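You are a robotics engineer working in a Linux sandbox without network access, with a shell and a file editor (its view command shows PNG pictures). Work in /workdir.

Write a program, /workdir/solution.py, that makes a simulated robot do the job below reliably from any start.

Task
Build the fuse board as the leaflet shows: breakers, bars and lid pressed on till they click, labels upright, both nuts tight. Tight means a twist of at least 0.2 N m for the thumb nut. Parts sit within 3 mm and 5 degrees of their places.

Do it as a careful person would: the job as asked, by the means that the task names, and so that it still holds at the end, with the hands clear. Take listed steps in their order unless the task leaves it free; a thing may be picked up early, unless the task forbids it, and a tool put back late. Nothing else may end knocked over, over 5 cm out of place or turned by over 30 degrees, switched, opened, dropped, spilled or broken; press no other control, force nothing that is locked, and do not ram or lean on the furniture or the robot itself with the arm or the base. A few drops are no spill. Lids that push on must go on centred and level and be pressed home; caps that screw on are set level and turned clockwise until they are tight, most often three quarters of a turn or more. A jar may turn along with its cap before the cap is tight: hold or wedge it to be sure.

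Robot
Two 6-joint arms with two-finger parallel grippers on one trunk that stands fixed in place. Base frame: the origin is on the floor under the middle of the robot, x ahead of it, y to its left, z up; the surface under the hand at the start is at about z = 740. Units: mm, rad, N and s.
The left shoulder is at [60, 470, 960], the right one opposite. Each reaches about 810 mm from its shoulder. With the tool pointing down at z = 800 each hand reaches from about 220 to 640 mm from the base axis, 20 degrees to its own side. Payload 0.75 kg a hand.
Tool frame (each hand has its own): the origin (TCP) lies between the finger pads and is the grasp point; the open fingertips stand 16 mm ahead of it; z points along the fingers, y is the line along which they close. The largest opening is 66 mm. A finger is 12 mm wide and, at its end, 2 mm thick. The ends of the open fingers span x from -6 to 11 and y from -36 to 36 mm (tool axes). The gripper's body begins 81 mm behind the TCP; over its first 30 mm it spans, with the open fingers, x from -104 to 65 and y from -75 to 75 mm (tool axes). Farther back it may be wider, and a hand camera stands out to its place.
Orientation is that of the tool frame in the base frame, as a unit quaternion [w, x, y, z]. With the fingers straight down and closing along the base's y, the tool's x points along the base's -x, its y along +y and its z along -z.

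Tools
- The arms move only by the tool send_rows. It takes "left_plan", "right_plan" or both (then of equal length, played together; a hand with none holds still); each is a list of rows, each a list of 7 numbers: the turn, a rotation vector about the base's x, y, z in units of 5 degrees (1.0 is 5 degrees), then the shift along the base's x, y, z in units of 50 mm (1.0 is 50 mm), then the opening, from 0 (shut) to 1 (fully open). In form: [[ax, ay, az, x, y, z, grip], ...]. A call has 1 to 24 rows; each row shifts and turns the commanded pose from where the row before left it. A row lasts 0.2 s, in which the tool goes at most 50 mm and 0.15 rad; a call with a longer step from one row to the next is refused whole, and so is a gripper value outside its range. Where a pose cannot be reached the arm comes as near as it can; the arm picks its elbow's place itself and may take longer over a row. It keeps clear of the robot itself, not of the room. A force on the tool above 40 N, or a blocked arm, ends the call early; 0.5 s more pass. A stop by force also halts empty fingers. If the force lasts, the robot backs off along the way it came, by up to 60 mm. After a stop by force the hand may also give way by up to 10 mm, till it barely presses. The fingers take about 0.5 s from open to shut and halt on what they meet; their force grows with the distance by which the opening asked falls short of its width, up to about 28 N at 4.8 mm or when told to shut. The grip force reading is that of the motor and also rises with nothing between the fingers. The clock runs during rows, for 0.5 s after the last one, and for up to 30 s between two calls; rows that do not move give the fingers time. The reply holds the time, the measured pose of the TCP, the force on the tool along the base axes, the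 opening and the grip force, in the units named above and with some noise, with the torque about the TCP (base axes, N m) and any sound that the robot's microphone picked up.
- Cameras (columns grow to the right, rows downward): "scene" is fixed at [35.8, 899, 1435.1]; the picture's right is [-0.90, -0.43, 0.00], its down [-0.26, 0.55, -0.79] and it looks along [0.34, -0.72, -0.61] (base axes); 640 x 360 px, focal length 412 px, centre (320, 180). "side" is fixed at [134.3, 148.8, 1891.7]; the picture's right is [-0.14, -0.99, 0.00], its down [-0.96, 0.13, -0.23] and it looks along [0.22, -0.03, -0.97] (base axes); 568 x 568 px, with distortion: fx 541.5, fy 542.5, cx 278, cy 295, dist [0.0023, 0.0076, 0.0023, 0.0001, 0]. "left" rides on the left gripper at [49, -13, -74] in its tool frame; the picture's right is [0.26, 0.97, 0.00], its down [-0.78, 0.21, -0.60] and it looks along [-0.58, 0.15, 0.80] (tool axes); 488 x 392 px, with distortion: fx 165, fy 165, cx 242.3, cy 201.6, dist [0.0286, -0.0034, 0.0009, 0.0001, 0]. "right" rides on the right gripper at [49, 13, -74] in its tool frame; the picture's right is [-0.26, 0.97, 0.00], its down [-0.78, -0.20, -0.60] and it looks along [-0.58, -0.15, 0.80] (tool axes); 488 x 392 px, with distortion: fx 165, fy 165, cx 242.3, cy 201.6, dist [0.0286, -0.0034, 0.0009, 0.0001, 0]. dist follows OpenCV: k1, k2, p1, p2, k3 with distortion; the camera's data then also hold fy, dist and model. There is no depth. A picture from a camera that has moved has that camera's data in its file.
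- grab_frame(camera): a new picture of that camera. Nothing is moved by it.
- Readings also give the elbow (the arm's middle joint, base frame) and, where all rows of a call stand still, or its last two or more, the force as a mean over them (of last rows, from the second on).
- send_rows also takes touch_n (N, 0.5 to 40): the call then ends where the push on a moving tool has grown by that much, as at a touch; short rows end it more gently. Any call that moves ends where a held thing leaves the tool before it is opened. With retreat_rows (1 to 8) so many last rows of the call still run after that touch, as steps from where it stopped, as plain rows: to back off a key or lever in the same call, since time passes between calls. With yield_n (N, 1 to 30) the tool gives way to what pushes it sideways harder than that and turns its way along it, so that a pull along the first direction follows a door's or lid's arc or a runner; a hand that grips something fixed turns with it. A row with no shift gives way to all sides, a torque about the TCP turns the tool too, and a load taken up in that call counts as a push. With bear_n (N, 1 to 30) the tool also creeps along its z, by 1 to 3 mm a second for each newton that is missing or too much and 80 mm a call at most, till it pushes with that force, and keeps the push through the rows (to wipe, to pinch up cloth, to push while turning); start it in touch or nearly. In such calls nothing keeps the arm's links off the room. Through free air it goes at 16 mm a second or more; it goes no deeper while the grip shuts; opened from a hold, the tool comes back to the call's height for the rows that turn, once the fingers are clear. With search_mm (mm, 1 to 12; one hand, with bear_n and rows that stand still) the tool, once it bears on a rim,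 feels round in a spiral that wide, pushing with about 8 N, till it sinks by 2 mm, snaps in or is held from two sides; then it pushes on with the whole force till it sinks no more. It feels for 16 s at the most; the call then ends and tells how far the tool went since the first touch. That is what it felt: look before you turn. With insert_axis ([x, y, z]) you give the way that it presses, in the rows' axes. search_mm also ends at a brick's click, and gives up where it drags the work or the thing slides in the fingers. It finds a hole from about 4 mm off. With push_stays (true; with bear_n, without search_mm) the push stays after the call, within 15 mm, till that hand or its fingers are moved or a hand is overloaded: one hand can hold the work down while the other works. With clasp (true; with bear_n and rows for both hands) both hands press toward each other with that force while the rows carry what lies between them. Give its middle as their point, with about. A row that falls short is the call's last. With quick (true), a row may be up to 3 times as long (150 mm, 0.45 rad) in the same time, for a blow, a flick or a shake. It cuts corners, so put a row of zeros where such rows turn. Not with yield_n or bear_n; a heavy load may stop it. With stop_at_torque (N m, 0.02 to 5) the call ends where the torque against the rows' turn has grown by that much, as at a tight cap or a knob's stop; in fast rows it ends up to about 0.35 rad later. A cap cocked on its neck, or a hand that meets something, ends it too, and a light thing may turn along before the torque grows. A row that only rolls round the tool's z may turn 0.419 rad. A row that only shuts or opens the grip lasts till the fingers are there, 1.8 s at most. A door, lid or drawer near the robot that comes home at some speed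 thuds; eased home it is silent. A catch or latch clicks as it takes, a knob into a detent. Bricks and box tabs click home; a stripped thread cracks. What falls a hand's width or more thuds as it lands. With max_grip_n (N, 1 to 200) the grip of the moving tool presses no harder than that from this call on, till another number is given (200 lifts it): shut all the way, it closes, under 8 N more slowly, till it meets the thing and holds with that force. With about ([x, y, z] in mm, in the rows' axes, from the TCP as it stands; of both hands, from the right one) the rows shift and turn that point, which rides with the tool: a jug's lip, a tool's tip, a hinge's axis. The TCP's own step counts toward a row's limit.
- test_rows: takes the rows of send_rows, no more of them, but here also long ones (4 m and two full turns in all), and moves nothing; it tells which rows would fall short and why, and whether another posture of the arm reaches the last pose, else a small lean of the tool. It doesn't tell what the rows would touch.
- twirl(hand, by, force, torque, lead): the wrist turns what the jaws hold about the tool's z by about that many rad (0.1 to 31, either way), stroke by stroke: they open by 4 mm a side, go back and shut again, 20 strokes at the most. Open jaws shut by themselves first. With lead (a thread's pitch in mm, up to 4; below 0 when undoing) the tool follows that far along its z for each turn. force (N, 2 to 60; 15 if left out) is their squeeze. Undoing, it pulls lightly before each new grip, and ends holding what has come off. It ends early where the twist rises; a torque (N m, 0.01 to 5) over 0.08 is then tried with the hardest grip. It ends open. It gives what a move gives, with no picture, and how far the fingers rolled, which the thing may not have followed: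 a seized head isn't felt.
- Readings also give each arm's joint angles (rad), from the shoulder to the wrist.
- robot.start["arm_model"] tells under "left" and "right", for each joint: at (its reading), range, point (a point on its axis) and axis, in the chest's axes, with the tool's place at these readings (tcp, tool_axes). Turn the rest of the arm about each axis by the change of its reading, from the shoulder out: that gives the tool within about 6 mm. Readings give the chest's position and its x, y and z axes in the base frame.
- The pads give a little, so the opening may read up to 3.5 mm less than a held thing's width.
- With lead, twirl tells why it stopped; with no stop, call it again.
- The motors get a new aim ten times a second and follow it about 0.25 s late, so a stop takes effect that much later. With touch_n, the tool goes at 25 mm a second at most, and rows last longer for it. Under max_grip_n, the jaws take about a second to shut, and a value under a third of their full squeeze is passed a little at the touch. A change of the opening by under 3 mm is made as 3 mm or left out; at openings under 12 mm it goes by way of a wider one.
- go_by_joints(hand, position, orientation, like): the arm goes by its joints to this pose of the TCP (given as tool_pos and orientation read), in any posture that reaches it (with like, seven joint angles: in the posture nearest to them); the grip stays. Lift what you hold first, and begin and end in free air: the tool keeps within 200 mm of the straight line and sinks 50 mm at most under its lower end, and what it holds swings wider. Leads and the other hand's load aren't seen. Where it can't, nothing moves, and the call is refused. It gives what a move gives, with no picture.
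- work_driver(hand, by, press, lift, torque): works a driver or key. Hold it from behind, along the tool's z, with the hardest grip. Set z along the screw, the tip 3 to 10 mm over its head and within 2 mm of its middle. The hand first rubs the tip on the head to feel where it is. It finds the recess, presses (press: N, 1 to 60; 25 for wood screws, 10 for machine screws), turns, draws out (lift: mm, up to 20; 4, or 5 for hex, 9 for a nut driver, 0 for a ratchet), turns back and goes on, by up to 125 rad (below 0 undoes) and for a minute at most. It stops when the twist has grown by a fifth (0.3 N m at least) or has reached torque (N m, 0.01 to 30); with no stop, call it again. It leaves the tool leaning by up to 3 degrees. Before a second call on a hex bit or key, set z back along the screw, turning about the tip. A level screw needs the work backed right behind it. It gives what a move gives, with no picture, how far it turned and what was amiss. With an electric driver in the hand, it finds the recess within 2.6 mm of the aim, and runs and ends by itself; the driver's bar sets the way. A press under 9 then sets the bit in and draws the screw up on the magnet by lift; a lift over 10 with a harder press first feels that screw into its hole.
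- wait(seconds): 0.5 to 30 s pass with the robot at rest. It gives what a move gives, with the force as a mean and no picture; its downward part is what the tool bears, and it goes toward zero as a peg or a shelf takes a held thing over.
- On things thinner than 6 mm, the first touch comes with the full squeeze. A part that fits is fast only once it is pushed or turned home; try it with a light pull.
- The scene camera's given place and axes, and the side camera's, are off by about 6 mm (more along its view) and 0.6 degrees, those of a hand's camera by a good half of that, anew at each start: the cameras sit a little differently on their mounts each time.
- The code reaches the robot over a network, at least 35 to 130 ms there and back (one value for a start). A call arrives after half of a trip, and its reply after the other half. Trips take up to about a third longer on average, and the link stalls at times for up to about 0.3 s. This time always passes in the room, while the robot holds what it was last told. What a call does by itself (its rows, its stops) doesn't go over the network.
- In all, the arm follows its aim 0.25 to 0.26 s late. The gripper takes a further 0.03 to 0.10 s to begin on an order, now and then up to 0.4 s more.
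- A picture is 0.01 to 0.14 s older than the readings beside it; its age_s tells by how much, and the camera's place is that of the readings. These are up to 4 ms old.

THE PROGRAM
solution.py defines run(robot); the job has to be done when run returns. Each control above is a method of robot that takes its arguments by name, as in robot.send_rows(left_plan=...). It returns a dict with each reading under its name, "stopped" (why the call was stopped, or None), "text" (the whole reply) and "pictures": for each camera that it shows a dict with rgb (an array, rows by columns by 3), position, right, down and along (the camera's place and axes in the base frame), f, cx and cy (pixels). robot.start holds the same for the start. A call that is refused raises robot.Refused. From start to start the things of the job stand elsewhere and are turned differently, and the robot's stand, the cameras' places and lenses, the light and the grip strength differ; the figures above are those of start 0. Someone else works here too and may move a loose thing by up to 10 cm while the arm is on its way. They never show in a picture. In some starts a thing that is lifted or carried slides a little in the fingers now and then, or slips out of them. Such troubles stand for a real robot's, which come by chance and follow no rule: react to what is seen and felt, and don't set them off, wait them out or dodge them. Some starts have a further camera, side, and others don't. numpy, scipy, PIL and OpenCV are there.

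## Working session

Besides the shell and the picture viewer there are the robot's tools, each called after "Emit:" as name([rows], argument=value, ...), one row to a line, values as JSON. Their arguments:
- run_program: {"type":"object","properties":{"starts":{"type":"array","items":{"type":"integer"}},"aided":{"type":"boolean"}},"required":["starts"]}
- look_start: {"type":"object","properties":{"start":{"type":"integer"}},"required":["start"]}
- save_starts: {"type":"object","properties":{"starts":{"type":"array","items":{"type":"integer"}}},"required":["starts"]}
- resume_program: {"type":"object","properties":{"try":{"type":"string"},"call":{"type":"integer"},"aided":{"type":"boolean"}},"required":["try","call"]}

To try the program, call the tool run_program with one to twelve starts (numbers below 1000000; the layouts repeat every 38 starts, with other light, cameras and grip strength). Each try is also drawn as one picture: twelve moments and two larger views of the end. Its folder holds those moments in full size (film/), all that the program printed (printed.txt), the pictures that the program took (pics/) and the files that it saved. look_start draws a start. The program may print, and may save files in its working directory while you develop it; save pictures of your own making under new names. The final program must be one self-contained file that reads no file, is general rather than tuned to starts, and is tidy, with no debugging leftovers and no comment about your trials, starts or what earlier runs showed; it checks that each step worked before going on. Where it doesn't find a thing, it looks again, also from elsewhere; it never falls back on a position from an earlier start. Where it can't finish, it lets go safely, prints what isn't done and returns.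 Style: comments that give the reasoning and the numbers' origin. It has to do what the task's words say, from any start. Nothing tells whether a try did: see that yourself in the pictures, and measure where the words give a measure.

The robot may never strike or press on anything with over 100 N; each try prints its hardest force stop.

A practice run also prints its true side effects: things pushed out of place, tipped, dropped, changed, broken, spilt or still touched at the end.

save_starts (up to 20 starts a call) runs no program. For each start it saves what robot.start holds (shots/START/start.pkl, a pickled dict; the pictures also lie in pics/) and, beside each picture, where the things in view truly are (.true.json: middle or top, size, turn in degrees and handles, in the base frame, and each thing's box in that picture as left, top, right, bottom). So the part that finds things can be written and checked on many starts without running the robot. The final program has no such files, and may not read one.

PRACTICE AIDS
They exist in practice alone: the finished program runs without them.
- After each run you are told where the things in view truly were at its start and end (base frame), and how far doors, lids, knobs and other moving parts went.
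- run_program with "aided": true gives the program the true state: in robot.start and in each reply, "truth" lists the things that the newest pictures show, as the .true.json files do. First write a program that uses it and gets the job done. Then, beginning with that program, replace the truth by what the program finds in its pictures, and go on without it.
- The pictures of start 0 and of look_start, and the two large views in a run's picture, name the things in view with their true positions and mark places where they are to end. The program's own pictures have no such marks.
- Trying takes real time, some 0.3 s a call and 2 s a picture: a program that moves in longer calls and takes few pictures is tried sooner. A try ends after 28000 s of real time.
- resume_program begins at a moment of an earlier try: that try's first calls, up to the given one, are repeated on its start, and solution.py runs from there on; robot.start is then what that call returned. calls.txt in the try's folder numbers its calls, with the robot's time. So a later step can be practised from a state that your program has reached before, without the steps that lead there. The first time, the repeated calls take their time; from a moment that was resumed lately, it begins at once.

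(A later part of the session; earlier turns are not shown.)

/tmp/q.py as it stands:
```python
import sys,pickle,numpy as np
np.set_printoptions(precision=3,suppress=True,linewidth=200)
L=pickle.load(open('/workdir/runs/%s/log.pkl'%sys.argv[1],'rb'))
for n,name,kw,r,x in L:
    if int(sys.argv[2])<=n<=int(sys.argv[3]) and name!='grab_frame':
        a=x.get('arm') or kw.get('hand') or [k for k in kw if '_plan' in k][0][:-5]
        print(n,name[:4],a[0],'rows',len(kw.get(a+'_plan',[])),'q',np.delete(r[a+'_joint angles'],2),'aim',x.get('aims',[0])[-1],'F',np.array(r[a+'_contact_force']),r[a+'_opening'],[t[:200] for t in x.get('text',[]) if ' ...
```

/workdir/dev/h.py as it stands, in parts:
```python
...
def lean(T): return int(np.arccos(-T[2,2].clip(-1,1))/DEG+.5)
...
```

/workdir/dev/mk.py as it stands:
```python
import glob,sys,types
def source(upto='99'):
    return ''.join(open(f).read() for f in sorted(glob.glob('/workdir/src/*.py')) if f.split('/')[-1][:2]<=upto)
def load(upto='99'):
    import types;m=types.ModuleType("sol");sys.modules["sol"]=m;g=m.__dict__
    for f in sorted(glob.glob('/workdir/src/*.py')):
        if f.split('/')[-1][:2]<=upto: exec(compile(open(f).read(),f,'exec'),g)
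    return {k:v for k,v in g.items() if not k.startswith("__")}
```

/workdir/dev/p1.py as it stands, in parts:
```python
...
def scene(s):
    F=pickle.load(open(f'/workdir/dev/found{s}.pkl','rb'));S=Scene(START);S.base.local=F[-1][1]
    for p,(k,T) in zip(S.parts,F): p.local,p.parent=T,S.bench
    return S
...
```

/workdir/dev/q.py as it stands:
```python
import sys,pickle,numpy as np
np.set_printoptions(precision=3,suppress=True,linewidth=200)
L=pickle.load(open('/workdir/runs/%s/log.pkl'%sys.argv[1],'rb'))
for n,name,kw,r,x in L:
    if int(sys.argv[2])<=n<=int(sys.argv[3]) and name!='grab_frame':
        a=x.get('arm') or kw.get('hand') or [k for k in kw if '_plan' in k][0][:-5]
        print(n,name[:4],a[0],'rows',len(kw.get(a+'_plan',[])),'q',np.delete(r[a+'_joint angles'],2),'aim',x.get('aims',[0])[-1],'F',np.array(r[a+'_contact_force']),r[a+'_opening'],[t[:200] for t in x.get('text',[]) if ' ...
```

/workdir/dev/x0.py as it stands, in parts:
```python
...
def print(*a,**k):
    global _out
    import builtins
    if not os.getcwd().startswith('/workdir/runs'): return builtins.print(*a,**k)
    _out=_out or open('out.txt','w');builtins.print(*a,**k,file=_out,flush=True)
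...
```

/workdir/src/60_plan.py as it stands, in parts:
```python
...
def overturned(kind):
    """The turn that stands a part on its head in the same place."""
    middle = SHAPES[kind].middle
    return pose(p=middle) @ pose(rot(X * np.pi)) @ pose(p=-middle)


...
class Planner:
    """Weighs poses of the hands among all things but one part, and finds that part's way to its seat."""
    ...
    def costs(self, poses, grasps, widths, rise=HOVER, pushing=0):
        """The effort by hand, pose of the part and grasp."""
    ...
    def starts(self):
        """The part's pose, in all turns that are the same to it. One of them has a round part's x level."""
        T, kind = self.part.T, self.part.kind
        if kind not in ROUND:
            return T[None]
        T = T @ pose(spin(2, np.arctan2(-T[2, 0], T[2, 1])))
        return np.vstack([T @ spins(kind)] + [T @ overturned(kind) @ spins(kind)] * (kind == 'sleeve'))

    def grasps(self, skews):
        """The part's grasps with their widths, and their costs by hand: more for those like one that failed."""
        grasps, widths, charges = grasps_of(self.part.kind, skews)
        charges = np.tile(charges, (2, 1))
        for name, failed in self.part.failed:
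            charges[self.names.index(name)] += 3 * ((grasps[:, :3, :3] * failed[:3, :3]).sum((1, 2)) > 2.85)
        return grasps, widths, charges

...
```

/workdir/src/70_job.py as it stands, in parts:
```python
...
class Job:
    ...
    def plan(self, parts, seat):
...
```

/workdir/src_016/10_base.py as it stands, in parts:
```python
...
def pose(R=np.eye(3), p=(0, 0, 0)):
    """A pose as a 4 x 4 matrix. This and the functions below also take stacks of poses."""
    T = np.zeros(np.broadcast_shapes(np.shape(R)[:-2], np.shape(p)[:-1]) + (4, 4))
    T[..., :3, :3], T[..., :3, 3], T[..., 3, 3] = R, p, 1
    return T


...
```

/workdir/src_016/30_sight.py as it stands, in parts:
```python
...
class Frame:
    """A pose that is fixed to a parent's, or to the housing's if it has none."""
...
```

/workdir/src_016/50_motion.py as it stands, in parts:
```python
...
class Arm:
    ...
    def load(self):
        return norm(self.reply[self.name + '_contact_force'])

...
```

```bash
cd /workdir; cat src/60_plan.py; cat dev/mock.py | head -120
```

```text
# ---------------------------------------------------------------- planning

BAR_HOLDS = ([(Y, 55.5, (x, 0, 22), abs(x) / 4) for x in (0, 2.5, -2.5)]
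             + [(X, 14, (0, y, 21), 0.5 + abs(y) / 7) for y in (0, 20, -20)]
             + [(Z, 33.4, (x, 0, 16.7), 2) for x in (2.5, -2.5)])
# Where a part may be held: the line along which the jaws close, its width there, the middle of the pads, and a
# cost. Holds beside the middle keep the fingertips off the mat where a thin part lies flat.
HOLDS = {
    **{kind: [(X, 44.2, (0, y, 58.5), 0.6 * (y != 0)) for y in (0, 3 * slots, -3 * slots)]
       + [(Y, 18 * slots - 1.5, (0, 0, 56), 1)]
       + [(Z, 47.3, (x, y, 23.6), 3) for x in (33, -33) for y in (3 * slots, -3 * slots)] for kind, (slots, _) in MODULES.items()},
    'neutral': BAR_HOLDS, 'earth': BAR_HOLDS,
    'grommet': [(X, 12.6, (0, 0, z), 0) for z in (13.5, 9)]
    + [(axis, width, (x, 0, 11.2), 0.5) for axis, width in ((Y, 28.5), (Z, 22.4)) for x in (2.5, -2.5)],
    'sleeve': [(X, 15.8, (0, y, z), abs(y) / 4) for y in (0, 2.5, -2.5) for z in (10, 30)] + [(Z, 39.8, (0, 0, 19.9), 4)],
    'nut': [(X, NUT_WIDTH, WHEEL, 0), (Z, NUT_HEIGHT, (0, 0, NUT_HEIGHT / 2), 4)],
    # The comb's teeth leave room for a finger only at the ends of its spine, or between two of them.
    'comb': [(X, 9.8, (0, y, 24), 3) for y in (75.5, -75.5)] + [(Y, 7.2, (13, y, 25.2), 0) for y in (9, -9)]
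    + [(Z, 23.8, (2, 0, 11.9), 2), (Z, 23.8, (-5.5, 0, 11.9), 6)],
    'cover': [(X, 8.4, (x, 0, 43), 0) for x in (FIN_X, -FIN_X)],
    'lid': [(X, 57.3, (0, y, 14), abs(y) / 10) for y in (0, 25, -25, 50, -50)],
    # The mat's friction acts about the trough's middle, so the mat hardly turns when it is dragged by that.
    'housing': [(X, 17.2, (TROUGH_X, y, z), abs(y) / 10 + z / 4) for y in range(-45, 46, 15) for z in (22, 27, 32)],
}
ROUND = 'sleeve', 'nut'
# The ways in which a part may be put down between two legs, if more than upright.
SET_DOWN = {'grommet': UPRIGHT + ON_END + ON_SIDE + ON_BACK, 'neutral': UPRIGHT + ON_END, 'earth': UPRIGHT + ON_END,
            'comb': UPRIGHT * 2 + ON_TEETH, **{kind: UPRIGHT * 3 + ON_SIDE[:1] for kind in ROUND},
            **{kind: UPRIGHT + ON_SIDE for kind in MODULES}}
# A leg is one pick and one place. Costs are in the same units: risk and time, by judgement.
LEG_COST, CRAMP_COSTS = 8, np.array([np.inf, 7, 3, 1, 0])
HOVER, NUT_OPENING = 40, 36
# Square grasps are tried first, then those that are askew by these degrees as well.
SKEWS = (), (8, 15), (8, 15, 22, 28)
# A hand camera's line of sight to the pads, in the tool's frame.
SIGHT = unit(PADS - (49, 0, -74))
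DOWN = np.diag([-1., 1, -1])
ATTITUDES = np.array([rot(spin(2, towards * DEG) @ X * lean * DEG) @ spin(2, yaw * DEG) @ DOWN
                      for lean in range(0, 64, 7) for towards in range(0, 360, 15) for yaw in range(0, 360, 30)])


def overturned(kind):
    """The turn that stands a part on its head in the same place."""
    middle = SHAPES[kind].middle
    return pose(p=middle) @ pose(rot(X * np.pi)) @ pose(p=-middle)


def spins(kind):
    """Turns of a round part, which make no difference to it. Half a turn will do: the jaws are alike."""
    return pose(spin(2, np.arange(0, 180, 15) * DEG if kind in ROUND else np.zeros(1)))


def ways_round(kind):
    """The ways round in which a part fits its seat. Labels, levers and the comb's teeth leave only one."""
    return np.vstack([spins(kind)] + [[HALF_TURN]] * (kind in ('grommet', 'neutral', 'earth', 'blank', 'cover', 'lid')))


def nearest_alike(kind, T, other):
    """Of the poses in which a part is just as it is at T, the one that is least turned from another."""
    if kind not in ROUND:
        return min(T @ ways_round(kind), key=lambda T: norm(gap(T, other)[3:]))
    if kind == 'sleeve' and T[:3, 2] @ other[:3, 2] < 0:
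        T = T @ overturned(kind)
    R = T[:3, :3].T @ other[:3, :3]
    return T @ pose(spin(2, np.arctan2(R[1, 0] - R[0, 1], R[0, 0] + R[1, 1])))


@functools.cache
def grasps_of(kind, skews):
    """The poses of the tool in a part's frame at which only the pads meet the part, with width and cost.
    Jaws that close askew by a few degrees still hold by friction, and each degree adds 3 mm to the reach."""
    found, angles, shape = [], np.arange(0, 360, 7.5) * DEG, SHAPES[kind]
    tilts = [(0, 1)] + list(itertools.product(np.outer(skews, (1, -1)).ravel(), (1, 2)))
    for (axis, width, point, cost), sense, (skew, about) in itertools.product(HOLDS[kind], (1, -1), tilts):
        across, tilt = np.roll(axis, 1), rot(np.roll(axis, about) * skew * DEG)
        R = tilt @ rot(np.outer(angles, axis)) @ np.c_[np.cross(sense * axis, across), sense * axis, across]
        # The pads, 10 mm wide, meet the part's corners, or their edges meet its faces. Friction holds to 31 degrees.
        cornerwise, edgewise = np.ptp(shape.hull @ tilt @ axis), width / np.cos(skew * DEG) + 0.18 * abs(skew)
        if skew and edgewise < cornerwise and abs(skew) + np.arctan(10 / width) / DEG > 31:
            continue
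        width = min(cornerwise, edgewise)
        poses = pose(R, point - R @ PADS)
        points = place(poses, balls_at(min(width + PLAY, OPEN)))
        clear = (shape.outside(points.reshape(-1, 3)).reshape(len(poses), -1) > RADII + 0.3).all(1)
        # Seen along its axis, a nut glares in the lamp and shows little of how far off it is.
        glare = 4 * (kind == 'nut') * (np.abs(R[:, 2] @ SIGHT) > 0.95)
        found += itertools.compress(zip(poses, itertools.repeat(width), cost + (skew / 7) ** 2 + glare),
                                    clear & (width < OPEN - 4))
    return tuple(np.array(column) for column in zip(*found))


# A hand takes a part, which lies at start, in a grasp and brings it to goal: its seat, if the leg is the last.
Leg = collections.namedtuple('Leg', 'cost hand part start grasp width goal last')


class Planner:
    """Weighs poses of the hands among all things but one part, and finds that part's way to its seat."""

    def __init__(self, scene, part=None):
        self.scene, self.part, self.names = scene, part, list(scene.hands)
        self.room = Room([thing for thing in scene.things if thing is not part] + scene.hazards)

    def effort(self, T, widths, rise, pushing):
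        """The cost for either hand of being at poses T, of coming there from rise mm above, and of pushing there."""
        slack, weak = np.stack([hand.tool.slack(T, rise) for hand in self.scene.hands.values()], 1)
        leeway, some = np.zeros(len(T), int), np.flatnonzero(slack.max(0) > 0)
        leeway[some] = self.room.leeway(T[some], np.minimum(np.broadcast_to(widths, len(T))[some] + PLAY, OPEN))
        # Best are fingers that point down, jaws that close level and a camera that looks down on the work.
        bearing = 6 * (1 + T[:, 2, 2]) + 6 * T[:, 2, 1] ** 2 + 2 * (1 + T[:, 2, :3] @ (-0.6, 0, 0.8))
        posture = 3 * np.exp(-np.abs(slack) / 0.08) + pushing * weak
        return np.where(slack > 0, bearing + CRAMP_COSTS[leeway] + posture, np.inf)

    def costs(self, poses, grasps, widths, rise=HOVER, pushing=0):
        """The effort by hand, pose of the part and grasp."""
        flat = poses.reshape(-1, 4, 4)
        down, skew = (flat[:, 2, :3] @ grasps[:, :3, k].T for k in (2, 1))
        i, j = np.nonzero((down < -0.25) & (np.abs(skew) < 0.75))
        costs = np.full((2, len(flat), len(grasps)), np.inf, np.float32)
        costs[:, i, j] = self.effort(flat[i] @ grasps[j], widths[j], rise, pushing)
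        return costs.reshape(2, *poses.shape[:-2], len(grasps))

    def spots(self, count):
        """Random poses of the part on bare mat, most of them where both arms reach, and the cost of each."""
        shape, tries = self.part.shape, 12 * count
        R = spin(2, dice.uniform(0, 7, tries)) @ dice.choice(SET_DOWN.get(self.part.kind, UPRIGHT), tries)
        shoulders = place(self.scene.base.T, SHOULDER * (1, 0, 1))
        middles = np.c_[dice.triangular(MAT[0][0], MAT[0][0], MAT[0][1], tries),
                        shoulders[1] + dice.laplace(0, 150, tries)]
        poses = pose(R, np.c_[middles - (R @ shape.middle)[:, :2], -(R @ shape.hull.T)[:, 2].min(1)])
        points = place(poses, np.vstack([shape.hull, shape.spots[::2]])) * (1, 1, 0)
        on_mat = (SHAPES['mat'].outside(points.reshape(-1, 3) - 4 * Z).reshape(tries, -1) < -3.9).all(1)
        some = np.flatnonzero(on_mat & (self.room.headroom(points, 0, 8) >= 0))[:count]
        return poses[some], 1.0 * (self.room.headroom(points[some], 0, 18) < 0)

    def starts(self):
        """The part's pose, in all turns that are the same to it. One of them has a round part's x level."""
        T, kind = self.part.T, self.part.kind
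        if kind not in ROUND:
            return T[None]
        T = T @ pose(spin(2, np.arctan2(-T[2, 0], T[2, 1])))
        return np.vstack([T @ spins(kind)] + [T @ overturned(kind) @ spins(kind)] * (kind == 'sleeve'))

    def grasps(self, skews):
        """The part's grasps with their widths, and their costs by hand: more for those like one that failed."""
        grasps, widths, charges = grasps_of(self.part.kind, skews)
        charges = np.tile(charges, (2, 1))
        for name, failed in self.part.failed:
            charges[self.names.index(name)] += 3 * ((grasps[:, :3, :3] * failed[:3, :3]).sum((1, 2)) > 2.85)
        return grasps, widths, charges

    def first_leg(self, seat, rise, pushing, skews, count=500):
        """The first leg of the cheapest way to a seat, by up to three places on the mat."""
        kind, (grasps, widths, charges) = self.part.kind, self.grasps(skews)
        starts, seats = self.starts(), seat @ ways_round(kind)
        picking, seating = self.costs(starts, grasps, widths), self.costs(seats, grasps, widths, rise, pushing)
        # By hand and grasp: the cost of the rest of the way once the part is held so, and where it goes next.
        direct = seating.min(1)
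        onward, via, opening = direct, None, picking.min(1) + charges + LEG_COST
        if (opening + direct).min() > opening.min() + direct.min() + LEG_COST + 2:
            spots, crowding = self.spots(count // 4 if kind in ROUND else count)
            spots = spots[:, None] @ spins(kind)
            there = self.costs(spots, grasps, widths)
            for _ in range(3 * (len(spots) > 0)):
                beyond = (there + (charges + LEG_COST + onward)[:, None, None]).min((0, 2, 3)) + crowding
                via = (there + beyond[:, None, None]).reshape(2, -1, len(grasps))
                onward = np.minimum(direct, via.min(1))
        h, g = np.unravel_index((opening + onward).argmin(), direct.shape)
        last = direct[h, g] <= onward[h, g]
        goal = seats[seating[h, :, g].argmin()] if last else spots.reshape(-1, 4, 4)[via[h, :, g].argmin()]
        return Leg((opening + onward)[h, g], self.names[h], self.part, starts[picking[h, :, g].argmin()],
                   grasps[g], widths[g], goal, last)

    def any_spot(self, grasps, widths, so_far, shunned, height=0):
        """The best hand, grasp and spot for putting the part down, away from a point. so_far is by hand and grasp."""
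        spots, crowding = self.spots(400)
        spots = shifted(spots, Z * height)
        crowding += np.maximum(130 - norm(place(spots, self.part.shape.middle) - shunned, axis=1), 0) / 5
        total = self.costs(spots, grasps, widths) + crowding[:, None] + so_far[:, None]
        if not np.isfinite(total).any():
            raise Trouble(f'there is no place to put the {self.part.kind} down')
        h, s, g = np.unravel_index(total.argmin(), total.shape)
        return h, g, spots[s]

    def leg_aside(self, shunned):
        grasps, widths, charges = self.grasps(SKEWS[1])
        starts = self.starts()
        picking = self.costs(starts, grasps, widths)
        h, g, spot = self.any_spot(grasps, widths, picking.min(1) + charges, shunned)
        return Leg(0, self.names[h], self.part, starts[picking[h, :, g].argmin()], grasps[g], widths[g], spot, False)

    def can_hold(self, poses, rise):
        """Whether a hand can hold the part at one of some poses."""
        return np.isfinite(self.costs(poses, *self.grasps(SKEWS[-1])[:2], rise)).any()

    def haul(self, shift):
        """The cost, hand, grasp and width for dragging the part by a shift, or by as much of it as can be done.
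        All round the part moves along with it."""
        grasps, widths, charges = grasps_of(self.part.kind, SKEWS[1])
        total, short = self.costs(self.part.T, grasps, widths, HOVER, 0.5) + charges, np.inf
        for way in np.linspace(12, max(norm(shift) - 10, 12), 5):
            ends = shifted(self.part.T @ grasps, way * unit(shift))
            slack = np.array([hand.tool.slack(ends, HOVER)[0] for hand in self.scene.hands.values()])
            short = np.where(slack > 0, norm(shift) - way, short)
        total = total + short / 2
        h, g = np.unravel_index(total.argmin(), total.shape)
        return total[h, g], self.names[h], grasps[g], widths[g]

    def pointing(self, point, tip, opening, charge, rise=0, pushing=0):
        """The best hand and pose for having the tool's point tip at a point. charge adds to the attitudes' costs."""
        T = pose(ATTITUDES, point - ATTITUDES @ tip)
        total = self.effort(T, opening - PLAY, rise, pushing) + charge
        if not np.isfinite(total).any():
            raise Trouble(f'no hand reaches {np.round(point)}')
        h, k = np.unravel_index(total.argmin(), total.shape)
        return self.names[h], T[k]

    def strokes(self, seat):
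        """The hand and the row of poses, clockwise about a nut's seat, that give the longest stroke. It is best to
        stand on the nut's axis and only roll; where that is out of reach, the hand leans and swings on a cone."""
        leans = np.array([0, 15, -15, 22, -22, 30, -30, 37, -37, 45, -45])
        R = spin(1, leans * DEG) @ DOWN
        grasps = pose(R, Z * 11.5 - R @ (PADS * Z))
        # Two laps, so that no stroke is cut in two where the angles begin anew.
        nuts = seat @ pose(spin(2, -np.arange(0, 720, 5) * DEG))
        costs = self.costs(nuts, grasps, np.full(len(grasps), NUT_OPENING - PLAY))
        best = 0, None, None
        for h, g in np.ndindex(2, len(grasps)):
            q = self.scene.hands[self.names[h]].tool.joints(nuts @ grasps[g])
            smooth = np.r_[True, np.abs(np.diff(q, axis=0)).max(1) < 0.3]
            fine = np.r_[False, (costs[h, :, g] < 9) & smooth, False]
            for first, end in np.flatnonzero(np.diff(fine)).reshape(-1, 2):
                length = min(end - first, 34 if g else 56)
                worth = length / (4 + costs[h, first:end, g].mean())
                if worth > best[0] and length > 5:
                    first += (end - first - length) // 2
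                    best = worth, self.names[h], nuts[first:first + length] @ grasps[g]
        if not best[0]:
            raise Trouble('no hand can turn the nut')
        return best[1:]
"kinematic mock: python mock.py layout [faults]"
import sys,os;sys.path.insert(0,'/workdir/dev')
from h import *
import h,lib0
class Mock:
    class Refused(Exception): pass
    def __init__(s,n,faults):
        s.S=Scene(lib0.load(n));F=pickle.load(open(f'/workdir/dev/found{n}.pkl','rb'));s.S.base.local=F[-1][1];s.faults=faults;s.rng=np.random.default_rng(n)
        for p,(k,T) in zip(s.S.parts,F): p.local,p.parent=T,s.S.bench;p.home=False;p.turn=0
        st=lib0.load(n);s.cam=st['pictures'];s.t=0;s.haul=None;s.arm={};s.drawn={k:hd.mount.local for k,hd in s.S.hands.items()}
        for k,hd in s.S.hands.items():
            a=s.arm[k]=Arm(type('r',(),{'start':st}),s.S,k);a.tool.offset=s.rng.normal(0,.015,6)
        s.start={**s.reply(),'pictures':{k:s.pic(k) for k in s.arm}}
    def reply(s,text='',stopped=None):
        r=dict(t=s.t,text=text,stopped=stopped)
        for k,a in s.arm.items(): T=a.tool.chain(a.tool.q)[0];r.update({k+'_tool_pos':T[:3,3],k+'_orientation':np.roll(Rotation.from_matrix(T[:3,:3]).as_quat(),1),k+'_joint angles':np.insert(a.tool.q,2,0),k+'_opening':a.hand.opening,k+'_contact_force':[0,0,0],k+'_wrist_torque':[0,0,.3*(a.hand.held is not None and a.hand.held.turn>=6.2*6.28)],k+'_grasp_force':0})
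        return r
    def pic(s,k):
        hd=s.arm[k].hand;p=dict(s.cam[k]);C=hd.tool.chain(hd.tool.q)[0]@s.drawn[k]
        p.update(position=C[:3,3],right=C[:3,0],down=C[:3,1],along=C[:3,2]);v=View(p,hd.mount,np.ones(3),hd.fingers())
        p['rgb']=(cv2.GaussianBlur(v.render(s.S.things,1)[3].astype(np.float32),(0,0),.6)+s.rng.normal(0,1,(392,488,3))).clip(0,255).astype(np.uint8);return p
    def grab_frame(s,camera): return {**s.reply(),'pictures':{camera:s.pic(camera)}}
    def go_by_joints(s,hand,position,orientation,like):
        a=s.arm[hand];a.aim=np.delete(like,2);s.step(a);return s.reply()
    def seat_of(s,p):
        for k,T in SEATS:
            if k==p.kind and norm((p.middle-place(T,p.shape.middle))[:2])<(8 if k=='nut' else 3): return T
    def step(s,a):
        c=a.aim-a.sag(a.tool.q);before=a.tool.T;a.tool.q=np.clip(a.tool.q,c-FRICTION,c+FRICTION);p=a.hand.held;pen=0
        if s.haul is not None: a.tool.q=a.tool.joints(shifted(a.tool.T,Z*(s.haul-place(a.tool.T,PADS))[2]));return
        if p is None and a.hand.opening<3:
            for o in s.S.loose:
                if s.seat_of(o) is not None and norm((o.middle-place(a.tool.T,FINGERTIP))[:2])<12: p=o;pen=place(o.T,(0,0,NOSE_TOP if o.kind in MODULES else 2*o.shape.middle[2]))[2]-place(a.tool.T,FINGERTIP)[2]
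        elif p:
            T=s.seat_of(p);low=place(p.T,p.shape.hull)[:,2].min()
            floor=-8 if T is None else T[2,3]+(max(7.7-1.2*p.turn/6.28,0) if p.kind=='nut' else 3*(FITS[p.kind].clicks and not p.home))
            pen=floor-low
            if T is None and low<0 and place(before@p.local,p.shape.hull)[:,2].min()>-1: pen=-low
            if T is not None and p.kind=='nut' and pen>-1: p.turn-=gap(before,a.tool.T)[5]
            p.turn=min(p.turn,6.2*6.28)
        if pen>0:
            T=shifted(a.tool.T,Z*pen)
            if getattr(s,'touch',0) or pen>3:
                T=pose(T[:3,:3],np.r_[place(before,PADS)[:2]-(T[:3,:3]@PADS)[:2],T[2,3]]) if p.kind=='nut' else before
            a.tool.q=a.tool.joints(T)
            if pen>12 and FITS[p.kind].clicks and not p.home and s.seat_of(p) is not None: p.home=True;s.text='heard: snap';a.tool.q=a.tool.joints(shifted(a.tool.T,-Z*3))
        s.touch=pen>0
    def drop(s,a,wild=False):
        p=a.hand.held;T=s.seat_of(p);p.local,p.parent,a.hand.held=p.T,s.S.bench,None
        if wild: p.local=pose(rot(s.rng.normal(size=3)),(-170,s.rng.uniform(-300,300),20));T=None
        if T is None or p.T[2,3]>T[2,3]+12: p.local=Relief(s.S.fixed).settle(p.shape,RESTS[p.kind]+MISHAPS[p.kind]+SET_DOWN.get(p.kind,[])+(ON_BACK+ON_SIDE if p.kind in('grommet','nut','sleeve') else []),p.T[None])[0]
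        else: p.local=pose(rot(Z*gap(np.eye(4),p.T)[5]),np.r_[T[:2,3],p.T[2,3] if p.kind=='nut' else T[2,3]])
    def send_rows(s,left_plan=None,right_plan=None,**k):
        a=s.arm['left' if left_plan else 'right'];s.text,s.stop='',None;rows=np.array(left_plan or right_plan)
        assert len(rows)<25 and norm(rows[:,3:6],axis=1).max()<=1 and norm(rows[:,:3],axis=1).max()*5*DEG<=(.45 if k.get('quick') else .15) and 0<=rows[:,6].min()<=rows[:,6].max()<=1
        for r in rows:
            a.aim=a.tool.solve(nudged(a.tool.chain(a.aim)[0],np.r_[r[3:6]*50,r[:3]*5*DEG]));s.step(a);s.t+=.2;want=r[6]*66
            if a.hand.held and want>a.hand.opening: s.drop(a)
            if not a.hand.held and want<a.hand.opening:
                for p in s.S.loose:
                    ys=np.arange(-a.hand.opening/2,a.hand.opening/2,.2);hit=ys[p.shape.outside(place(inv(p.T)@a.tool.T,PADS+np.outer(ys,Y)+X))<1.2]
                    if len(hit) and np.ptp(hit)>want+2.4: a.hand.held,a.hand.opening=p,np.ptp(hit)-2.4;p.local,p.parent=shifted(inv(a.tool.T)@p.T,-Y*(hit[0]+hit[-1])/2),a.tool
            P=place(a.tool.T,PADS);fin=abs(P[0]+FIN_X)<4 and abs(P[1])<30 and 55<P[2]<80 and h.J.in_hand is not None and h.J.in_hand.kind=='lid';trough=abs(P[0]-TROUGH_X)<4 and abs(P[1])<60 and P[2]<35
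            if want==0 and s.haul is None and (trough or fin) and (a.hand.held is None or fin):
                if a.hand.held: p=a.hand.held;p.local,p.parent,a.hand.held=p.T,s.S.bench,None
                s.haul=P;a.hand.opening=16 if trough else 8
            if want>0: s.haul=None
            if s.haul is not None:
                d=(P-s.haul)*(1,1,0);L=s.S.beside_mat+[s.S.table,s.S.base]
                for t in L: t.local=shifted(t.local,-d)
            elif not a.hand.held: a.hand.opening=want
            if s.faults and a.hand.held and norm(r[3:6])>.5 and s.rng.random()<.012*s.faults: s.drop(a,True);s.stop='the held thing left the tool'
            if s.faults and not a.hand.held and norm(r[3:6])>.5 and s.rng.random()<.006*s.faults and h.J.in_hand and h.J.in_hand.local is not None:
                p=min(s.S.loose,key=lambda p:norm(p.middle-h.J.in_hand.middle));T=shifted(p.T,np.r_[s.rng.normal(0,30,2),0])
                if Room([t for t in s.S.things if t is not p]).headroom(place(T,p.shape.skin)*(1,1,0),0,5)==0: p.local=T;log('MOCK moved',p.kind,p.middle)
            if s.stop: a.aim=a.tool.q+a.sag(a.tool.q);break
        return s.reply(s.text,s.stop)
if __name__=='__main__':
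    n=int(sys.argv[1]);d=f'/tmp/mock{n}';os.system(f'rm -rf {d}');os.makedirs(d);os.chdir(d)
    h.MOST[0]=5;h.ONLY.update(os.environ.get('ONLY','').split())
    main(Mock(n,float(sys.argv[2]) if len(sys.argv)>2 else 0),int(sys.argv[3]) if len(sys.argv)>3 else 550)
```

```bash
cd /workdir; ./py dev/q.py 017_start153 50 56 | cut -c1-250; ./py dev/q.py 017_start153 126 131 | cut -c1-250;  ./py dev/q.py 017_start170 78 83 | cut -c1-250; cat dev/h.py
```

```text
51 send l rows 4 q [ 1.044  0.976  0.946  0.312  0.784 -0.848] aim [ 1.04   0.962  0.958  0.324  0.771 -0.859] F [-0.5  0.2  3.9] 41.8 []
52 send l rows 6 q [ 1.042  1.04   0.939  0.337  0.731 -0.878] aim [ 1.039  1.023  0.948  0.35   0.715 -0.895] F [-6.1 10.9  4. ] 41.8 []
53 send l rows 2 q [ 1.042  1.04   0.939  0.337  0.728 -0.88 ] aim [ 1.039  1.023  0.948  0.35   0.715 -0.895] F [-3.   5.8  3. ] 24.5 []
54 send l rows 17 q [ 0.833  0.71   1.157 -0.288  1.044  0.71 ] aim [ 0.704  0.625  1.302 -0.646  1.153  1.632] F [-6.9  6.6 -1.5] 0.0 []
55 send l rows 2 q [ 0.833  0.71   1.157 -0.288  1.044  0.71 ] aim [ 0.832  0.677  1.157 -0.288  1.039  0.712] F [-2.4  2.  -0.7] 0.0 []
56 send l rows 2 q [ 0.833  0.71   1.157 -0.288  1.049  0.71 ] aim [ 0.83   0.658  1.164 -0.289  1.042  0.714] F [ 4.8 -5.2 -2.6] 0.0 []
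127 send r rows 4 q [ 0.904  0.806  1.285 -0.572  1.222  1.894] aim [ 0.906  0.798  1.273 -0.586  1.216  1.898] F [ -9.9 -10.8   3.1] 41.1 []
128 send r rows 6 q [ 0.901  0.869  1.293 -0.597  1.15   1.939] aim [ 0.903  0.862  1.277 -0.606  1.153  1.944] F [ -8.7 -10.7   4.1] 41.1 []
129 send r rows 2 q [ 0.901  0.869  1.292 -0.6    1.148  1.943] aim [ 0.903  0.862  1.277 -0.606  1.153  1.944] F [-5.9 -6.8  3.2] 24.5 []
130 send r rows 18 q [ 0.876  0.716  1.197 -0.469  1.316  1.587] aim [ 0.624  1.053  0.542  0.451  1.269 -1.031] F [-1.8 -2.6 -0.3] 0.0 []
131 send r rows 2 q [ 0.876  0.716  1.197 -0.469  1.316  1.587] aim [ 0.876  0.683  1.195 -0.474  1.315  1.589] F [-1.4 -2.6 -0.6] 0.0 []
79 send l rows 4 q [1.031 0.759 1.293 0.063 1.011 2.482] aim [1.028 0.754 1.291 0.065 1.011 2.483] F [ 0.5 -3.3  3.2] 41.4 []
80 send l rows 6 q [1.03  0.817 1.3   0.066 0.946 2.475] aim [1.029 0.807 1.302 0.066 0.945 2.478] F [ 1.4 -4.   4.3] 41.4 []
81 send l rows 2 q [1.03  0.817 1.3   0.068 0.942 2.473] aim [1.029 0.807 1.302 0.066 0.945 2.478] F [ 5.5 -9.2  8.6] 24.3 []
82 send l rows 14 q [0.929 0.67  1.227 0.063 1.168 2.4  ] aim [0.437 0.687 1.168 0.109 1.238 1.98 ] F [ 5.1 -7.3  2.4] 0.0 []
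83 send l rows 2 q [0.93  0.67  1.229 0.063 1.168 2.402] aim [0.929 0.639 1.224 0.064 1.167 2.401] F [ 5.1 -7.   1.8] 0.0 []
"dev harness: logs, overlays, watchdog, saved states"
import sys,os,time,pickle,signal,traceback,builtins,json;sys.path[:0]=['/workdir/dev','/workdir']
import mk,vw,ov;globals().update(mk.load());sol=sys.modules['sol']
np.set_printoptions(precision=1,suppress=True,linewidth=220)
OUT=None;T0=time.time();R=None;J=None
def log(*a):
    global OUT
    OUT=OUT or open('out.txt','w');builtins.print('%4d'%R.n,*a,file=OUT,flush=True)
def say(*a): log('!!',*a);builtins.print(R.n,*a)
sol.print=say
class Logged:
    def __init__(s,robot,n=0): s.r=robot;s.start=robot.start;s.Refused=robot.Refused;s.log=[];s.n=n;s.pics=0;s.wait_s=0;s.t=0
    def __getattr__(s,name):
        f=getattr(s.r,name)
        def call(**kw):
            t=time.time();r=f(**kw);s.wait_s+=time.time()-t;s.n+=1;s.t=r.get('t',s.t);s.pics+=name=='grab_frame'
            s.log.append((s.n,name,kw,{k:v for k,v in r.items() if k not in('text','pictures')},{}))
            if name=='grab_frame':
                p=dict(r['pictures'][kw['camera']]);p['rgb']=cv2.imencode('.png',p['rgb'])[1];s.log[-1][4]['pic']=p
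            s.log[-1][4]['text']=[l for l in r.get('text','').split('\n') if not l.startswith(('t:','left_','right_','chest'))];extra=[l[:130] for l in r.get('text','').split('\n') if l and not l.startswith(('t:','left_','right_','chest','left joints allow','right joints allow','stops so far'))]
            if name!='grab_frame' and extra: log('   >>',extra)
            return r
        return call
def wrap(cls,name):
    def deco(f):
        old=getattr(cls,name);setattr(cls,name,lambda *a,**k:f(old,*a,**k))
    return deco
def d6(g): return '%s%s'%(g[:3],g[3:]/DEG)
def lean(T): return int(np.arccos(-T[2,2].clip(-1,1))/DEG+.5)
def off(part,T): return np.r_[part.middle-place(T,part.shape.middle),gap(T,part.T)[3:]]
CTX={'seat':None};SPOT=[]
@wrap(Arm,'send')
def _(old,s,aims,*a,**k):
    q0,a0=s.tool.q.copy(),s.aim.copy()
    try: old(s,aims,*a,**k)
    finally:
        if R.log: R.log[-1][4].update(arm=s.name,q0=q0,a0=a0,aims=aims,q=s.tool.q.copy(),way=s.way.copy(),bias=s.bias.copy(),held=s.hand.held and s.hand.held.kind,step=s.in_step)
@wrap(Arm,'follow')
def _(old,s,path,*a,**k):
    old(s,path,*a,**k);R.log[-1][4].update(wanted=path[-1],by=sys._getframe(2).f_code.co_name)
    if k.get('opening')==0 and k.get('touch'): log('    twist %.2f'%J.in_hand.turns,'F',np.array(s.reply[s.name+'_contact_force']),'%d deg'%(5*len(path)),'lean',lean(s.tool.T),'err',-gap(s.tool.T,s.tool.at(path[-1]))[:3],'Mz %.2f'%s.twist,'signs',J.in_hand.signs-1,s.hand.opening)
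    elif 'force' in k: log('    pull',k['force'],'F',np.array(s.reply[s.name+'_contact_force']),s.hand.opening,'mat',inv(J.scene.base.T)[:3,3],'yaw %.1f'%(-turn_of(J.scene.base.T)[2]/DEG),'housing',d6(gap(np.eye(4),J.housing.T)))
def where(s):
    p=s.hand.held
    return ' part '+d6(off(p,CTX['seat'].T)) if p and CTX['seat'] else ''
@wrap(Arm,'line')
def _(old,s,*stops,**k):
    old(s,*stops,**k);log('    line err',-gap(s.tool.T,stops[-1])[:3],where(s))
@wrap(Arm,'press')
def _(old,s,T,force,**k):
    old(s,T,force,**k)
    if force: log('    press',force,'F',s.reply[s.name+'_contact_force'],'z %.1f'%s.tool.T[2,3],where(s))
@wrap(Arm,'look')
def _(old,s):
    p=J.in_hand;T=p.T if p and p.local is not None else None;H=s.tool.T;e=old(s);txt=''
    if T is not None:
        a=e.agreement(p);txt='%s %d/%d moved %s'%(p.kind,a[1],a[0],d6(off(p,T)))
    log('   look',s.name[0],'fixed %.2f'%s.scene.share(e),'hand',gap(H,s.tool.T)[:3],txt,where(s))
    os.makedirs('ov',exist_ok=True);cv2.imwrite('ov/%04d.jpg'%R.n,ov.overlay(e.view,e,2)[...,::-1],[1,88]);return e
@wrap(Job,'pick')
def _(old,s,leg):
    log(' pick',leg.part.kind,leg.hand,'cost %.0f'%leg.cost,'at',leg.part.middle,'tilt',180-lean(leg.start),'w %.0f'%leg.width,'pad',place(leg.grasp,PADS),'lean',lean(leg.start@leg.grasp),'>',lean(leg.goal@leg.grasp),'to',leg.goal[:3,3],leg.last)
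    r=old(s,leg);log('    holds',r[0].hand.opening,r[0].reply[r[0].name+'_grasp_force']);return r
@wrap(Job,'insert')
def _(old,s,arm,seat,room):
    CTX['seat']=seat
    try: old(s,arm,seat,room);log('  inserted',s.clicked)
    finally: CTX['seat']=None
@wrap(Job,'check_hold')
def _(old,s,arm):
    p=arm.hand.held;f=Belief.recall;k=[];g=Belief.seek;L=[]
    def recall(*a): k.append('r');L.append(p.local);return f(*a)
    def seek(*a,**kw): k.append('s');return g(*a,**kw)
    Belief.recall,Belief.seek=recall,seek
    L0=p.local;os.makedirs('hold',exist_ok=True);pickle.dump((s.scene,arm.name),open('hold/%d.pkl'%(R.n+1),'wb'))
    try: v=old(s,arm)
    finally: Belief.recall,Belief.seek=f,g
    d=lambda A,B:d6(gap(A@pose(p=place(inv(L0),PADS)),B@pose(p=place(inv(L0),PADS))))
    log('    hold',d(L0,p.local),'WIDE'+where(arm) if k and k[-1]=='s' else 'refused '+d(L0,L[-1]) if k else '','shade %.2f'%groove_shade(v,p) if p.kind=='grommet' else '');return v
for name in('put','thumb','screw','recover','make_room','seek','revisit'):
    def f(old,s,*a,name=name,**k): log(' ',name);return old(s,*a,**k)
    wrap(Job,name)(f)
@wrap(Job,'lies_in')
def _(old,s,arm,part,seat):
    r=old(s,arm,part,seat);log('  lies_in',r,d6(off(part,seat.T)));return r
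@wrap(Search,'take')
def _(old,s,part,poses,least):
    f=Search.fit;keep=[]
    def fit(b,p,T): r=f(b,p,T);keep.append((r,p.T,T));return r
    Search.fit=fit
    try: r=old(s,part,poses,least)
    finally: Search.fit=f
    if len(s.evidence)<5:
        sh,T,T0=max(keep,key=lambda k:k[0]);t=Thing(part.kind,T);j=s.judge(t)
        log('    take',part.kind,r,t.middle,'share %.2f of %d'%(sh,len(keep)),'tilt',180-lean(T),'gain %d/%d'%(j[0],j[1]),d6(off(t,T0)))
    return r
@wrap(Scene,'register')
def _(old,s,view,sought):
    B,H=s.base.T,s.housing.T;r=old(s,view,sought)
    if s.surveyed: log('    register',len(sought),s.mat in sought,'%.2f'%r,d6(gap(B,s.base.T)),d6(gap(H,s.housing.T)))
    return r
@wrap(Arm,'sync')
def _(old,s):
    T=s.tool.T;old(s);log('    sync',s.name[0],gap(T,s.tool.T)[:3])
@wrap(Job,'survey')
def _(old,s):
    old(s);log('base',s.scene.base.T[:3,3],' | '.join('%s %s t%d'%(p.kind,p.middle.round().astype(int).tolist(),180-lean(p.T)) if p.local is not None else p.kind+' LOST' for p in s.scene.parts))
    pickle.dump([(p.kind,p.local) for p in s.scene.parts]+[('base',s.scene.base.local)],open('found.pkl','wb'))
    lost=[p.kind for p in s.scene.parts if p.local is None]
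    if lost: say('lost after survey',lost)
@wrap(Job,'slide')
def _(old,s,handle,goal):
    log('== slide',handle.kind,s.way_to(goal),'t %.0f'%R.t,[(p.kind,p.middle) for p in s.scene.beside_mat])
    try: old(s,handle,goal)
    finally: log('  slid, left',s.way_to(goal),'yaw %.1f'%(-turn_of(s.scene.base.T)[2]/DEG),'housing',d6(gap(np.eye(4),s.housing.T)),'table',d6(gap(np.eye(4),s.scene.table.T)))
def state(s):
    keep=s.robot;s.robot=None
    for a in s.arms.values(): a.robot=None
    try: os.makedirs('st',exist_ok=True);pickle.dump(s,open('st/%d.pkl'%R.n,'wb'))
    finally:
        s.robot=keep
        for a in s.arms.values(): a.robot=s.robot
ONLY=set();START=int(os.getcwd().split('start')[-1]) if 'start' in os.getcwd() else -1;STOP=[None];TRY=[0];MOST=[99]
class Skip(Exception): pass
@wrap(Job,'advance')
def _(old,s,*a):
    TRY[0]+=1
    if TRY[0]>MOST[0]: raise Skip()
    return old(s,*a)
@wrap(Job,'mount')
def _(old,s,kind,seat):
    if any(p.seat is not None and np.allclose(p.seat.local[:3,3],seat.local[:3,3]) and p.kind==kind for p in s.scene.parts): return True
    if ONLY and kind not in ONLY: return True
    if kind==STOP[0]: return False
    state(s);log('==',kind,'t %.0f wall %.0f wait %.0f pics %d'%(R.t,time.time()-T0,R.wait_s,R.pics));TRY[0]=0
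    try: return old(s,kind,seat)
    except Skip:
        say('SKIPPED',kind);s.recover();p=s.in_hand
        if p and p.local is not None and misfit(p,seat)[0]<6: p.local,p.parent,p.seat=seat.local,s.housing,seat
        return True
def alarm(*a): raise KeyboardInterrupt('watchdog')
def main(robot,limit=3300,resume=None,body=None):
    global R,J
    R=Logged(robot);signal.signal(signal.SIGALRM,alarm);signal.alarm(limit)
    try:
        if resume:
            R.n=int(os.path.basename(resume)[:-4]);J=pickle.load(open(resume,'rb'));J.robot=R;J.survey=lambda:None
            for a in J.arms.values(): a.robot=R
            Job.survey=lambda s:None;del J.survey
        else: J=Job(R)
        (body or Job.build)(J)
    except BaseException: say(traceback.format_exc()[-900:])
    finally:
        signal.alarm(0);pickle.dump(R.log,open('log.pkl','wb'));say('end t %.0f wall %.0f wait %.0f pics %d'%(R.t,time.time()-T0,R.wait_s,R.pics))
```

```bash
cd /workdir; ls runs/017_start152/st; cat > /tmp/t1.py <<'E'
import sys;sys.path[:0]=['/workdir/dev']
import h
from h import *
import glob
for run in ('017_start152','017_start157'):
    f=sorted(glob.glob(f'/workdir/runs/{run}/st/*.pkl'),key=lambda s:int(s.split('/')[-1][:-4]))[1]
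    J=pickle.load(open(f,'rb'))
    nut=[p for p in J.scene.parts if p.kind=='nut'][0]
    seats=[s for k,s in SEATS if k=='nut']
    for at in [(-170,-100),(-120,-330),(-200,250)]:
      for seat in seats:
        nut.local=pose(p=(*at,0))@overturned('nut');seq=[]
        t=time.time()
        for k in range(5):
            leg=J.plan([nut],Frame(seat,J.housing))
            seq.append((leg.hand[0],round(float(leg.cost)),lean(leg.start@leg.grasp),lean(leg.goal@leg.grasp),180-lean(leg.goal),round(leg.width)))
            if leg.last or not np.isfinite(leg.cost): break
            nut.local=leg.goal
        print(run,at,seat[1,3],seq,round(time.time()-t,1))
E
./py /tmp/t1.py
```

```text
20.pkl
38.pklTraceback (most recent call last):
  File "/tmp/t1.py", line 16, in <module>
    seq.append((leg.hand[0],round(float(leg.cost)),lean(leg.start@leg.grasp),lean(leg.goal@leg.grasp),180-lean(leg.goal),round(leg.width)))
                            ~~~~~^^^^^^^^^^^^^^^^^
OverflowError: cannot convert float infinity to integer
```

```bash
cd /workdir; cat src/48_room.py; grep -n "PADS\|FINGERTIP\|def balls_at" -A0 src/*.py | head -20; sed -n 1,60p src/40_arm.py; grep -n "NUT_\|WHEEL\|COLLAR" src/25_parts.py; cat > /tmp/t1.py <<'E'
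import sys;sys.path[:0]=['/workdir/dev']
import h
from h import *
import glob
run='017_start152'
J=pickle.load(open('/workdir/runs/017_start152/st/38.pkl','rb'))
nut=[p for p in J.scene.parts if p.kind=='nut'][0]
for name,L in (('back',pose(p=(-170,-100,0))@overturned('nut')),('up',pose(p=(-170,-100,0))),('side',pose(ON_SIDE[0],(-170,-100,12.65)))):
    nut.local=L;P=Planner(J.scene,nut)
    for sk in SKEWS:
        g,w,c=P.grasps(sk);S=P.starts();C=P.costs(S,g,w);ok=np.isfinite(C).any(0)
        i,j=np.nonzero(ok)
        print(name,sk,len(g),ok.sum(),sorted({(round(w[b]),int(round(np.degrees(np.arccos(-g[b][2,2].clip(-1,1)))))) for a,b in zip(i,j)})[:40])
E
./py /tmp/t1.py
```

```text
# ---------------------------------------------------------------- room for the hand

def gripper_balls():
    """Balls that fill the gripper: middle in the tool's frame, radius, and the finger (1, -1) that carries it."""
    finger = [(17, 14.5, -48, 11), (10, 16, -70, 12), (-10, 16, -70, 12)]
    for z in (15.5, 12, 8, 3, -3, -10, -18, -26, -35, -45, -55):
        back, front, inner, outer = (np.interp(-z, (-15.75, 35, 57), ends) for ends in
                                     ((-2.35, -20.7, -28.5), (7.55, 17.8, 18), (0, 5, 6.5), (1.4, 23.1, 24)))
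        r = min(int((15.75 - z) / 12), 4)
        finger += [(x, y, z, r) for x in np.linspace(back + r, front - r, int((front - back) / (6 + 2 * r)) + 2)
                   for y in (inner + r, outer - r)]
    rail = [(x, y, -96, 15) for x in (-10, 10) for y in range(-60, 61, 20)]
    camera = [ball for side in (1, -1) for ball in ((54, 14 * side, -82, 17), (32, 10 * side, -95, 15))]
    # Across from the camera a box of 42 x 42 x 23 mm stands out on a bracket, tilted by 25 degrees.
    body = [(-87.4 - 0.9 * a, y, -115 + 0.42 * a, 14) for a in (-13, 0, 13) for y in (-13, 0, 13)]
    body += [(-50, 0, -140, 20), (0, 0, -140, 38), (0, 0, -200, 45)]
    balls = np.array([(x, side * y, z, r, side) for x, y, z, r in finger for side in (1, -1)]
                     + [(*ball, 0) for ball in rail + camera + body], np.float32)
    return balls[:, :3], balls[:, 3].astype(np.int32), balls[:, 4]


BALLS, RADII, CARRIERS = gripper_balls()
# The jaws open by at least this much more than what they hold: twice the error of a move on either side.
PLAY = 6
# The room that a hand may have to spare, in steps.
SPARES = 0, 2, 4, 7


def balls_at(opening):
    return BALLS + np.multiply.outer(np.multiply.outer(opening, CARRIERS / 2), Y).astype(np.float32)


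class Room(Relief):
    """A relief with copies in which all things have grown sideways by 0 to 60 mm."""

    def __init__(self, things):
        super().__init__(things)
        self.grown = np.empty((61, *self.map.shape), np.uint8)
        self.grown[0] = np.clip(self.map + 10.5, 0, 255)
        for k in range(60):
            # Crosses and squares by turns add up to an octagon.
            kernel = cv2.getStructuringElement(cv2.MORPH_RECT if k % 2 else cv2.MORPH_CROSS, (3, 3))
            self.grown[k + 1] = cv2.dilate(self.grown[k], kernel)

    def headroom(self, points, radii, spare):
        """How far the lowest of some balls is above whatever is under it or within spare mm of that."""
        return (points[..., 2] - radii + 10 - self.grown[(radii + spare, *self.cells(points))]).min(-1)

    def leeway(self, T, openings):
        """For hands at many poses: how many of the steps of spare room each has. None means that it collides."""
        steps = np.zeros(len(T), int)
        for first in range(0, len(T), 1000):
            some = np.arange(first, min(first + 1000, len(T)))
            points = place(T[some].astype(np.float32), balls_at(openings[some]))
            for spare in SPARES:
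                free = self.headroom(points, RADII, spare) > 0.3
                some, points = some[free], points[free]
                steps[some] += 1
        return steps
src/40_arm.py:11:PADS, FINGERTIP = np.array([2, 0, 10.]), np.array([2.6, 0, 15.75])
--
src/48_room.py:31:def balls_at(opening):
--
src/50_motion.py:184:        return dot(np.array(axes), np.cross(place(T, PADS) - points, force)) / 1000 / STIFFNESS
--
src/60_plan.py:38:SIGHT = unit(PADS - (49, 0, -74))
--
src/60_plan.py:84:        poses = pose(R, point - R @ PADS)
--
src/60_plan.py:224:        grasps = pose(R, Z * 11.5 - R @ (PADS * Z))
--
src/70_job.py:203:        belief.loosen(part, spreads((0.7, 0.2, 0.7), (0.6, 1.2, 0.6)), PADS)
--
src/70_job.py:207:            belief.loosen(part, spreads((5, 1.5, 5), (3, 9, 3)), PADS)
--
src/70_job.py:257:        planned, axis = leg.grasp @ pose(p=PADS), leg.grasp[:3, 1]
src/70_job.py:258:        shift, turn = gap(planned, inv(part.T) @ arm.tool.T @ pose(p=PADS)).reshape(2, 3)
src/70_job.py:259:        part.local = pose(p=PADS) @ inv(nudged(planned, np.r_[shift - axis * (axis @ shift), axis * (axis @ turn)]))
--
# ---------------------------------------------------------------- the arms

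# Links (mm) as robot.start["arm_model"] gives them: the elbow is 300 along and 60 off the upper arm.
SHOULDER, ELBOW, FOREARM, HAND = np.array([60, 470, 960.]), np.array([60, 0, 300.]), 300, 199.7
TOOL_AXES = np.array([[0, 0, 1.], [0, 1, 0], [-1, 0, 0]])
# The joints' ranges less a margin. The elbow is straight at 0.2 rad and the wrist at 0, where neither steers.
LOWEST = np.array([-1.2, -1.6, 0.42, -2.2, 0.22, -2.95])
HIGHEST = np.array([1.9, 1.19, 2.75, 2.2, 2.1, 2.95])
OPEN = 66
# The middle of what the pads hold, in the tool's frame: near the fingertips, which meet first.
PADS, FINGERTIP = np.array([2, 0, 10.]), np.array([2.6, 0, 15.75])
# Beyond its lasting offset, a joint lies about this far (rad) off its reading: an encoder's step.
WANDER = 0.0015


def spin(axis, angle):
    """Matrices of turns about x, y or z (0, 1, 2)."""
    R = np.zeros(np.shape(angle) + (3, 3))
    a, b = (axis + 1) % 3, (axis + 2) % 3
    R[..., axis, axis] = 1
    R[..., a, a] = R[..., b, b] = np.cos(angle)
    R[..., b, a] = np.sin(angle)
    R[..., a, b] = -R[..., b, a]
    return R


class Tool(Frame):
    """The true pose of a hand. Each joint lies off its reading by a lasting offset and by a smaller part, its
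    wander, which changes as the arm moves; the pictures correct both."""

    def __init__(self, side, base):
        self.side, self.parent = side, base
        self.shoulder = SHOULDER * (1, -side, 1)
        self.q, self.offset, self.wander = np.zeros((3, 6))
        self.known = None, None

    def chain(self, q):
        """The tool's pose in the base frame at joint angles q, the joints' axes and a point on each."""
        s, q = self.side, np.moveaxis(q, -1, 0)
        swivel = spin(2, s * q[0])
        upper = swivel @ spin(1, q[1])
        fore = upper @ spin(1, q[2] - np.pi / 2)
        rolled = fore @ spin(0, s * q[3])
        hand = rolled @ spin(1, q[4])
        elbow = self.shoulder + upper @ ELBOW
        wrist = elbow + fore[..., 0] * FOREARM
        T = pose(hand @ spin(0, s * q[5]) @ TOOL_AXES, wrist + hand[..., 0] * HAND)
        axes = s * swivel[..., 2], swivel[..., 1], swivel[..., 1], s * fore[..., 0], rolled[..., 1], s * hand[..., 0]
        return T, axes, (self.shoulder, self.shoulder, elbow, wrist, wrist, wrist)

    def solve(self, T):
        """Joint angles, elbow up, for poses in the base frame. Out of reach the elbow comes out straight."""
        s, upper = self.side, norm(ELBOW)
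        wrist = T[..., :3, 3] - HAND * T[..., :3, 2] - self.shoulder
        far, yaw = norm(wrist, axis=-1), np.arctan2(wrist[..., 1], wrist[..., 0])
        rise = np.arcsin(wrist[..., 2] / far)
        near_angle = np.arccos(np.clip((upper ** 2 + far ** 2 - FOREARM ** 2) / (2 * upper * far), -1, 1))
        far_angle = np.arccos(np.clip((FOREARM ** 2 + far ** 2 - upper ** 2) / (2 * FOREARM * far), -1, 1))
        lean, pitch = np.pi / 2 - rise - near_angle - np.arctan2(ELBOW[0], ELBOW[2]), far_angle - rise
        M = (spin(2, yaw) @ spin(1, pitch)).swapaxes(-1, -2) @ T[..., :3, :3] @ TOOL_AXES.T
12:NUT_WIDTH, NUT_HEIGHT, COLLAR, WHEEL = 25.3, 17, 5, np.array([0, 0, 11])
75:    return [rod(0, 0, NUT_WIDTH, (COLLAR, NUT_HEIGHT), 'mirror'),
76:            rod(0, 0, NUT_WIDTH - 0.2, (COLLAR - 0.1, NUT_HEIGHT + 0.1), 'brass', solid=False),
77:            rod(0, 0, 14.3, (0, COLLAR), 'brass'), rod(0, 0, 7.8, (-0.1, COLLAR), 'hole', solid=False),
78:            rod(0, 0, 5.6, (COLLAR, NUT_HEIGHT + 0.2), 'hole', solid=False)]
back () 192 10 [(25, 180)]
back (8, 15) 960 50 [(25, 180)]
back (8, 15, 22, 28) 1728 91 [(25, 180), (26, 180)]
up () 192 78 [(25, 0), (25, 8), (25, 15), (25, 22), (25, 23), (25, 30), (25, 38), (25, 45)]
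up (8, 15) 960 573 [(25, 0), (25, 8), (25, 15), (25, 22), (25, 23), (25, 30), (25, 38), (25, 45), (27, 8), (27, 11), (27, 17), (27, 24), (27, 31), (27, 38), (27, 46), (28, 15), (28, 17)]
up (8, 15, 22, 28) 1728 881 [(25, 0), (25, 8), (25, 15), (25, 22), (25, 23), (25, 30), (25, 38), (25, 45), (26, 0), (26, 8), (26, 15), (26, 22), (26, 23), (26, 30), (26, 38), (26, 45), (27, 8), (27, 11), (27, 17), (27, 24), (27, 31), (27, 38), (27, 46), (28, 15), (28, 17)]
side () 192 160 [(17, 90), (25, 38), (25, 45), (25, 52), (25, 60), (25, 68), (25, 75), (25, 82), (25, 83), (25, 90), (25, 98)]
side (8, 15) 960 467 [(17, 90), (25, 38), (25, 45), (25, 52), (25, 60), (25, 68), (25, 75), (25, 82), (25, 83), (25, 90), (25, 98), (27, 38), (27, 46), (27, 53), (27, 60), (27, 68), (27, 75), (27, 83), (27, 90), (27, 97), (27, 105), (28, 40), (28, 47), (28, 54), (28, 61), (28, 68), (28, 76), (28, 83), (28, 90), (28, 97), (28, 104), (28, 112)]
side (8, 15, 22, 28) 1728 747 [(17, 90), (25, 38), (25, 45), (25, 52), (25, 60), (25, 68), (25, 75), (25, 82), (25, 83), (25, 90), (25, 98), (26, 38), (26, 45), (26, 52), (26, 60), (26, 68), (26, 75), (26, 82), (26, 83), (26, 90), (26, 98), (27, 38), (27, 46), (27, 53), (27, 60), (27, 68), (27, 75), (27, 83), (27, 90), (27, 97), (27, 105), (28, 40), (28, 43), (28, 46), (28, 47), (28, 49), (28, 51), (28, 54), (28, 56), (28, 57)]
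```

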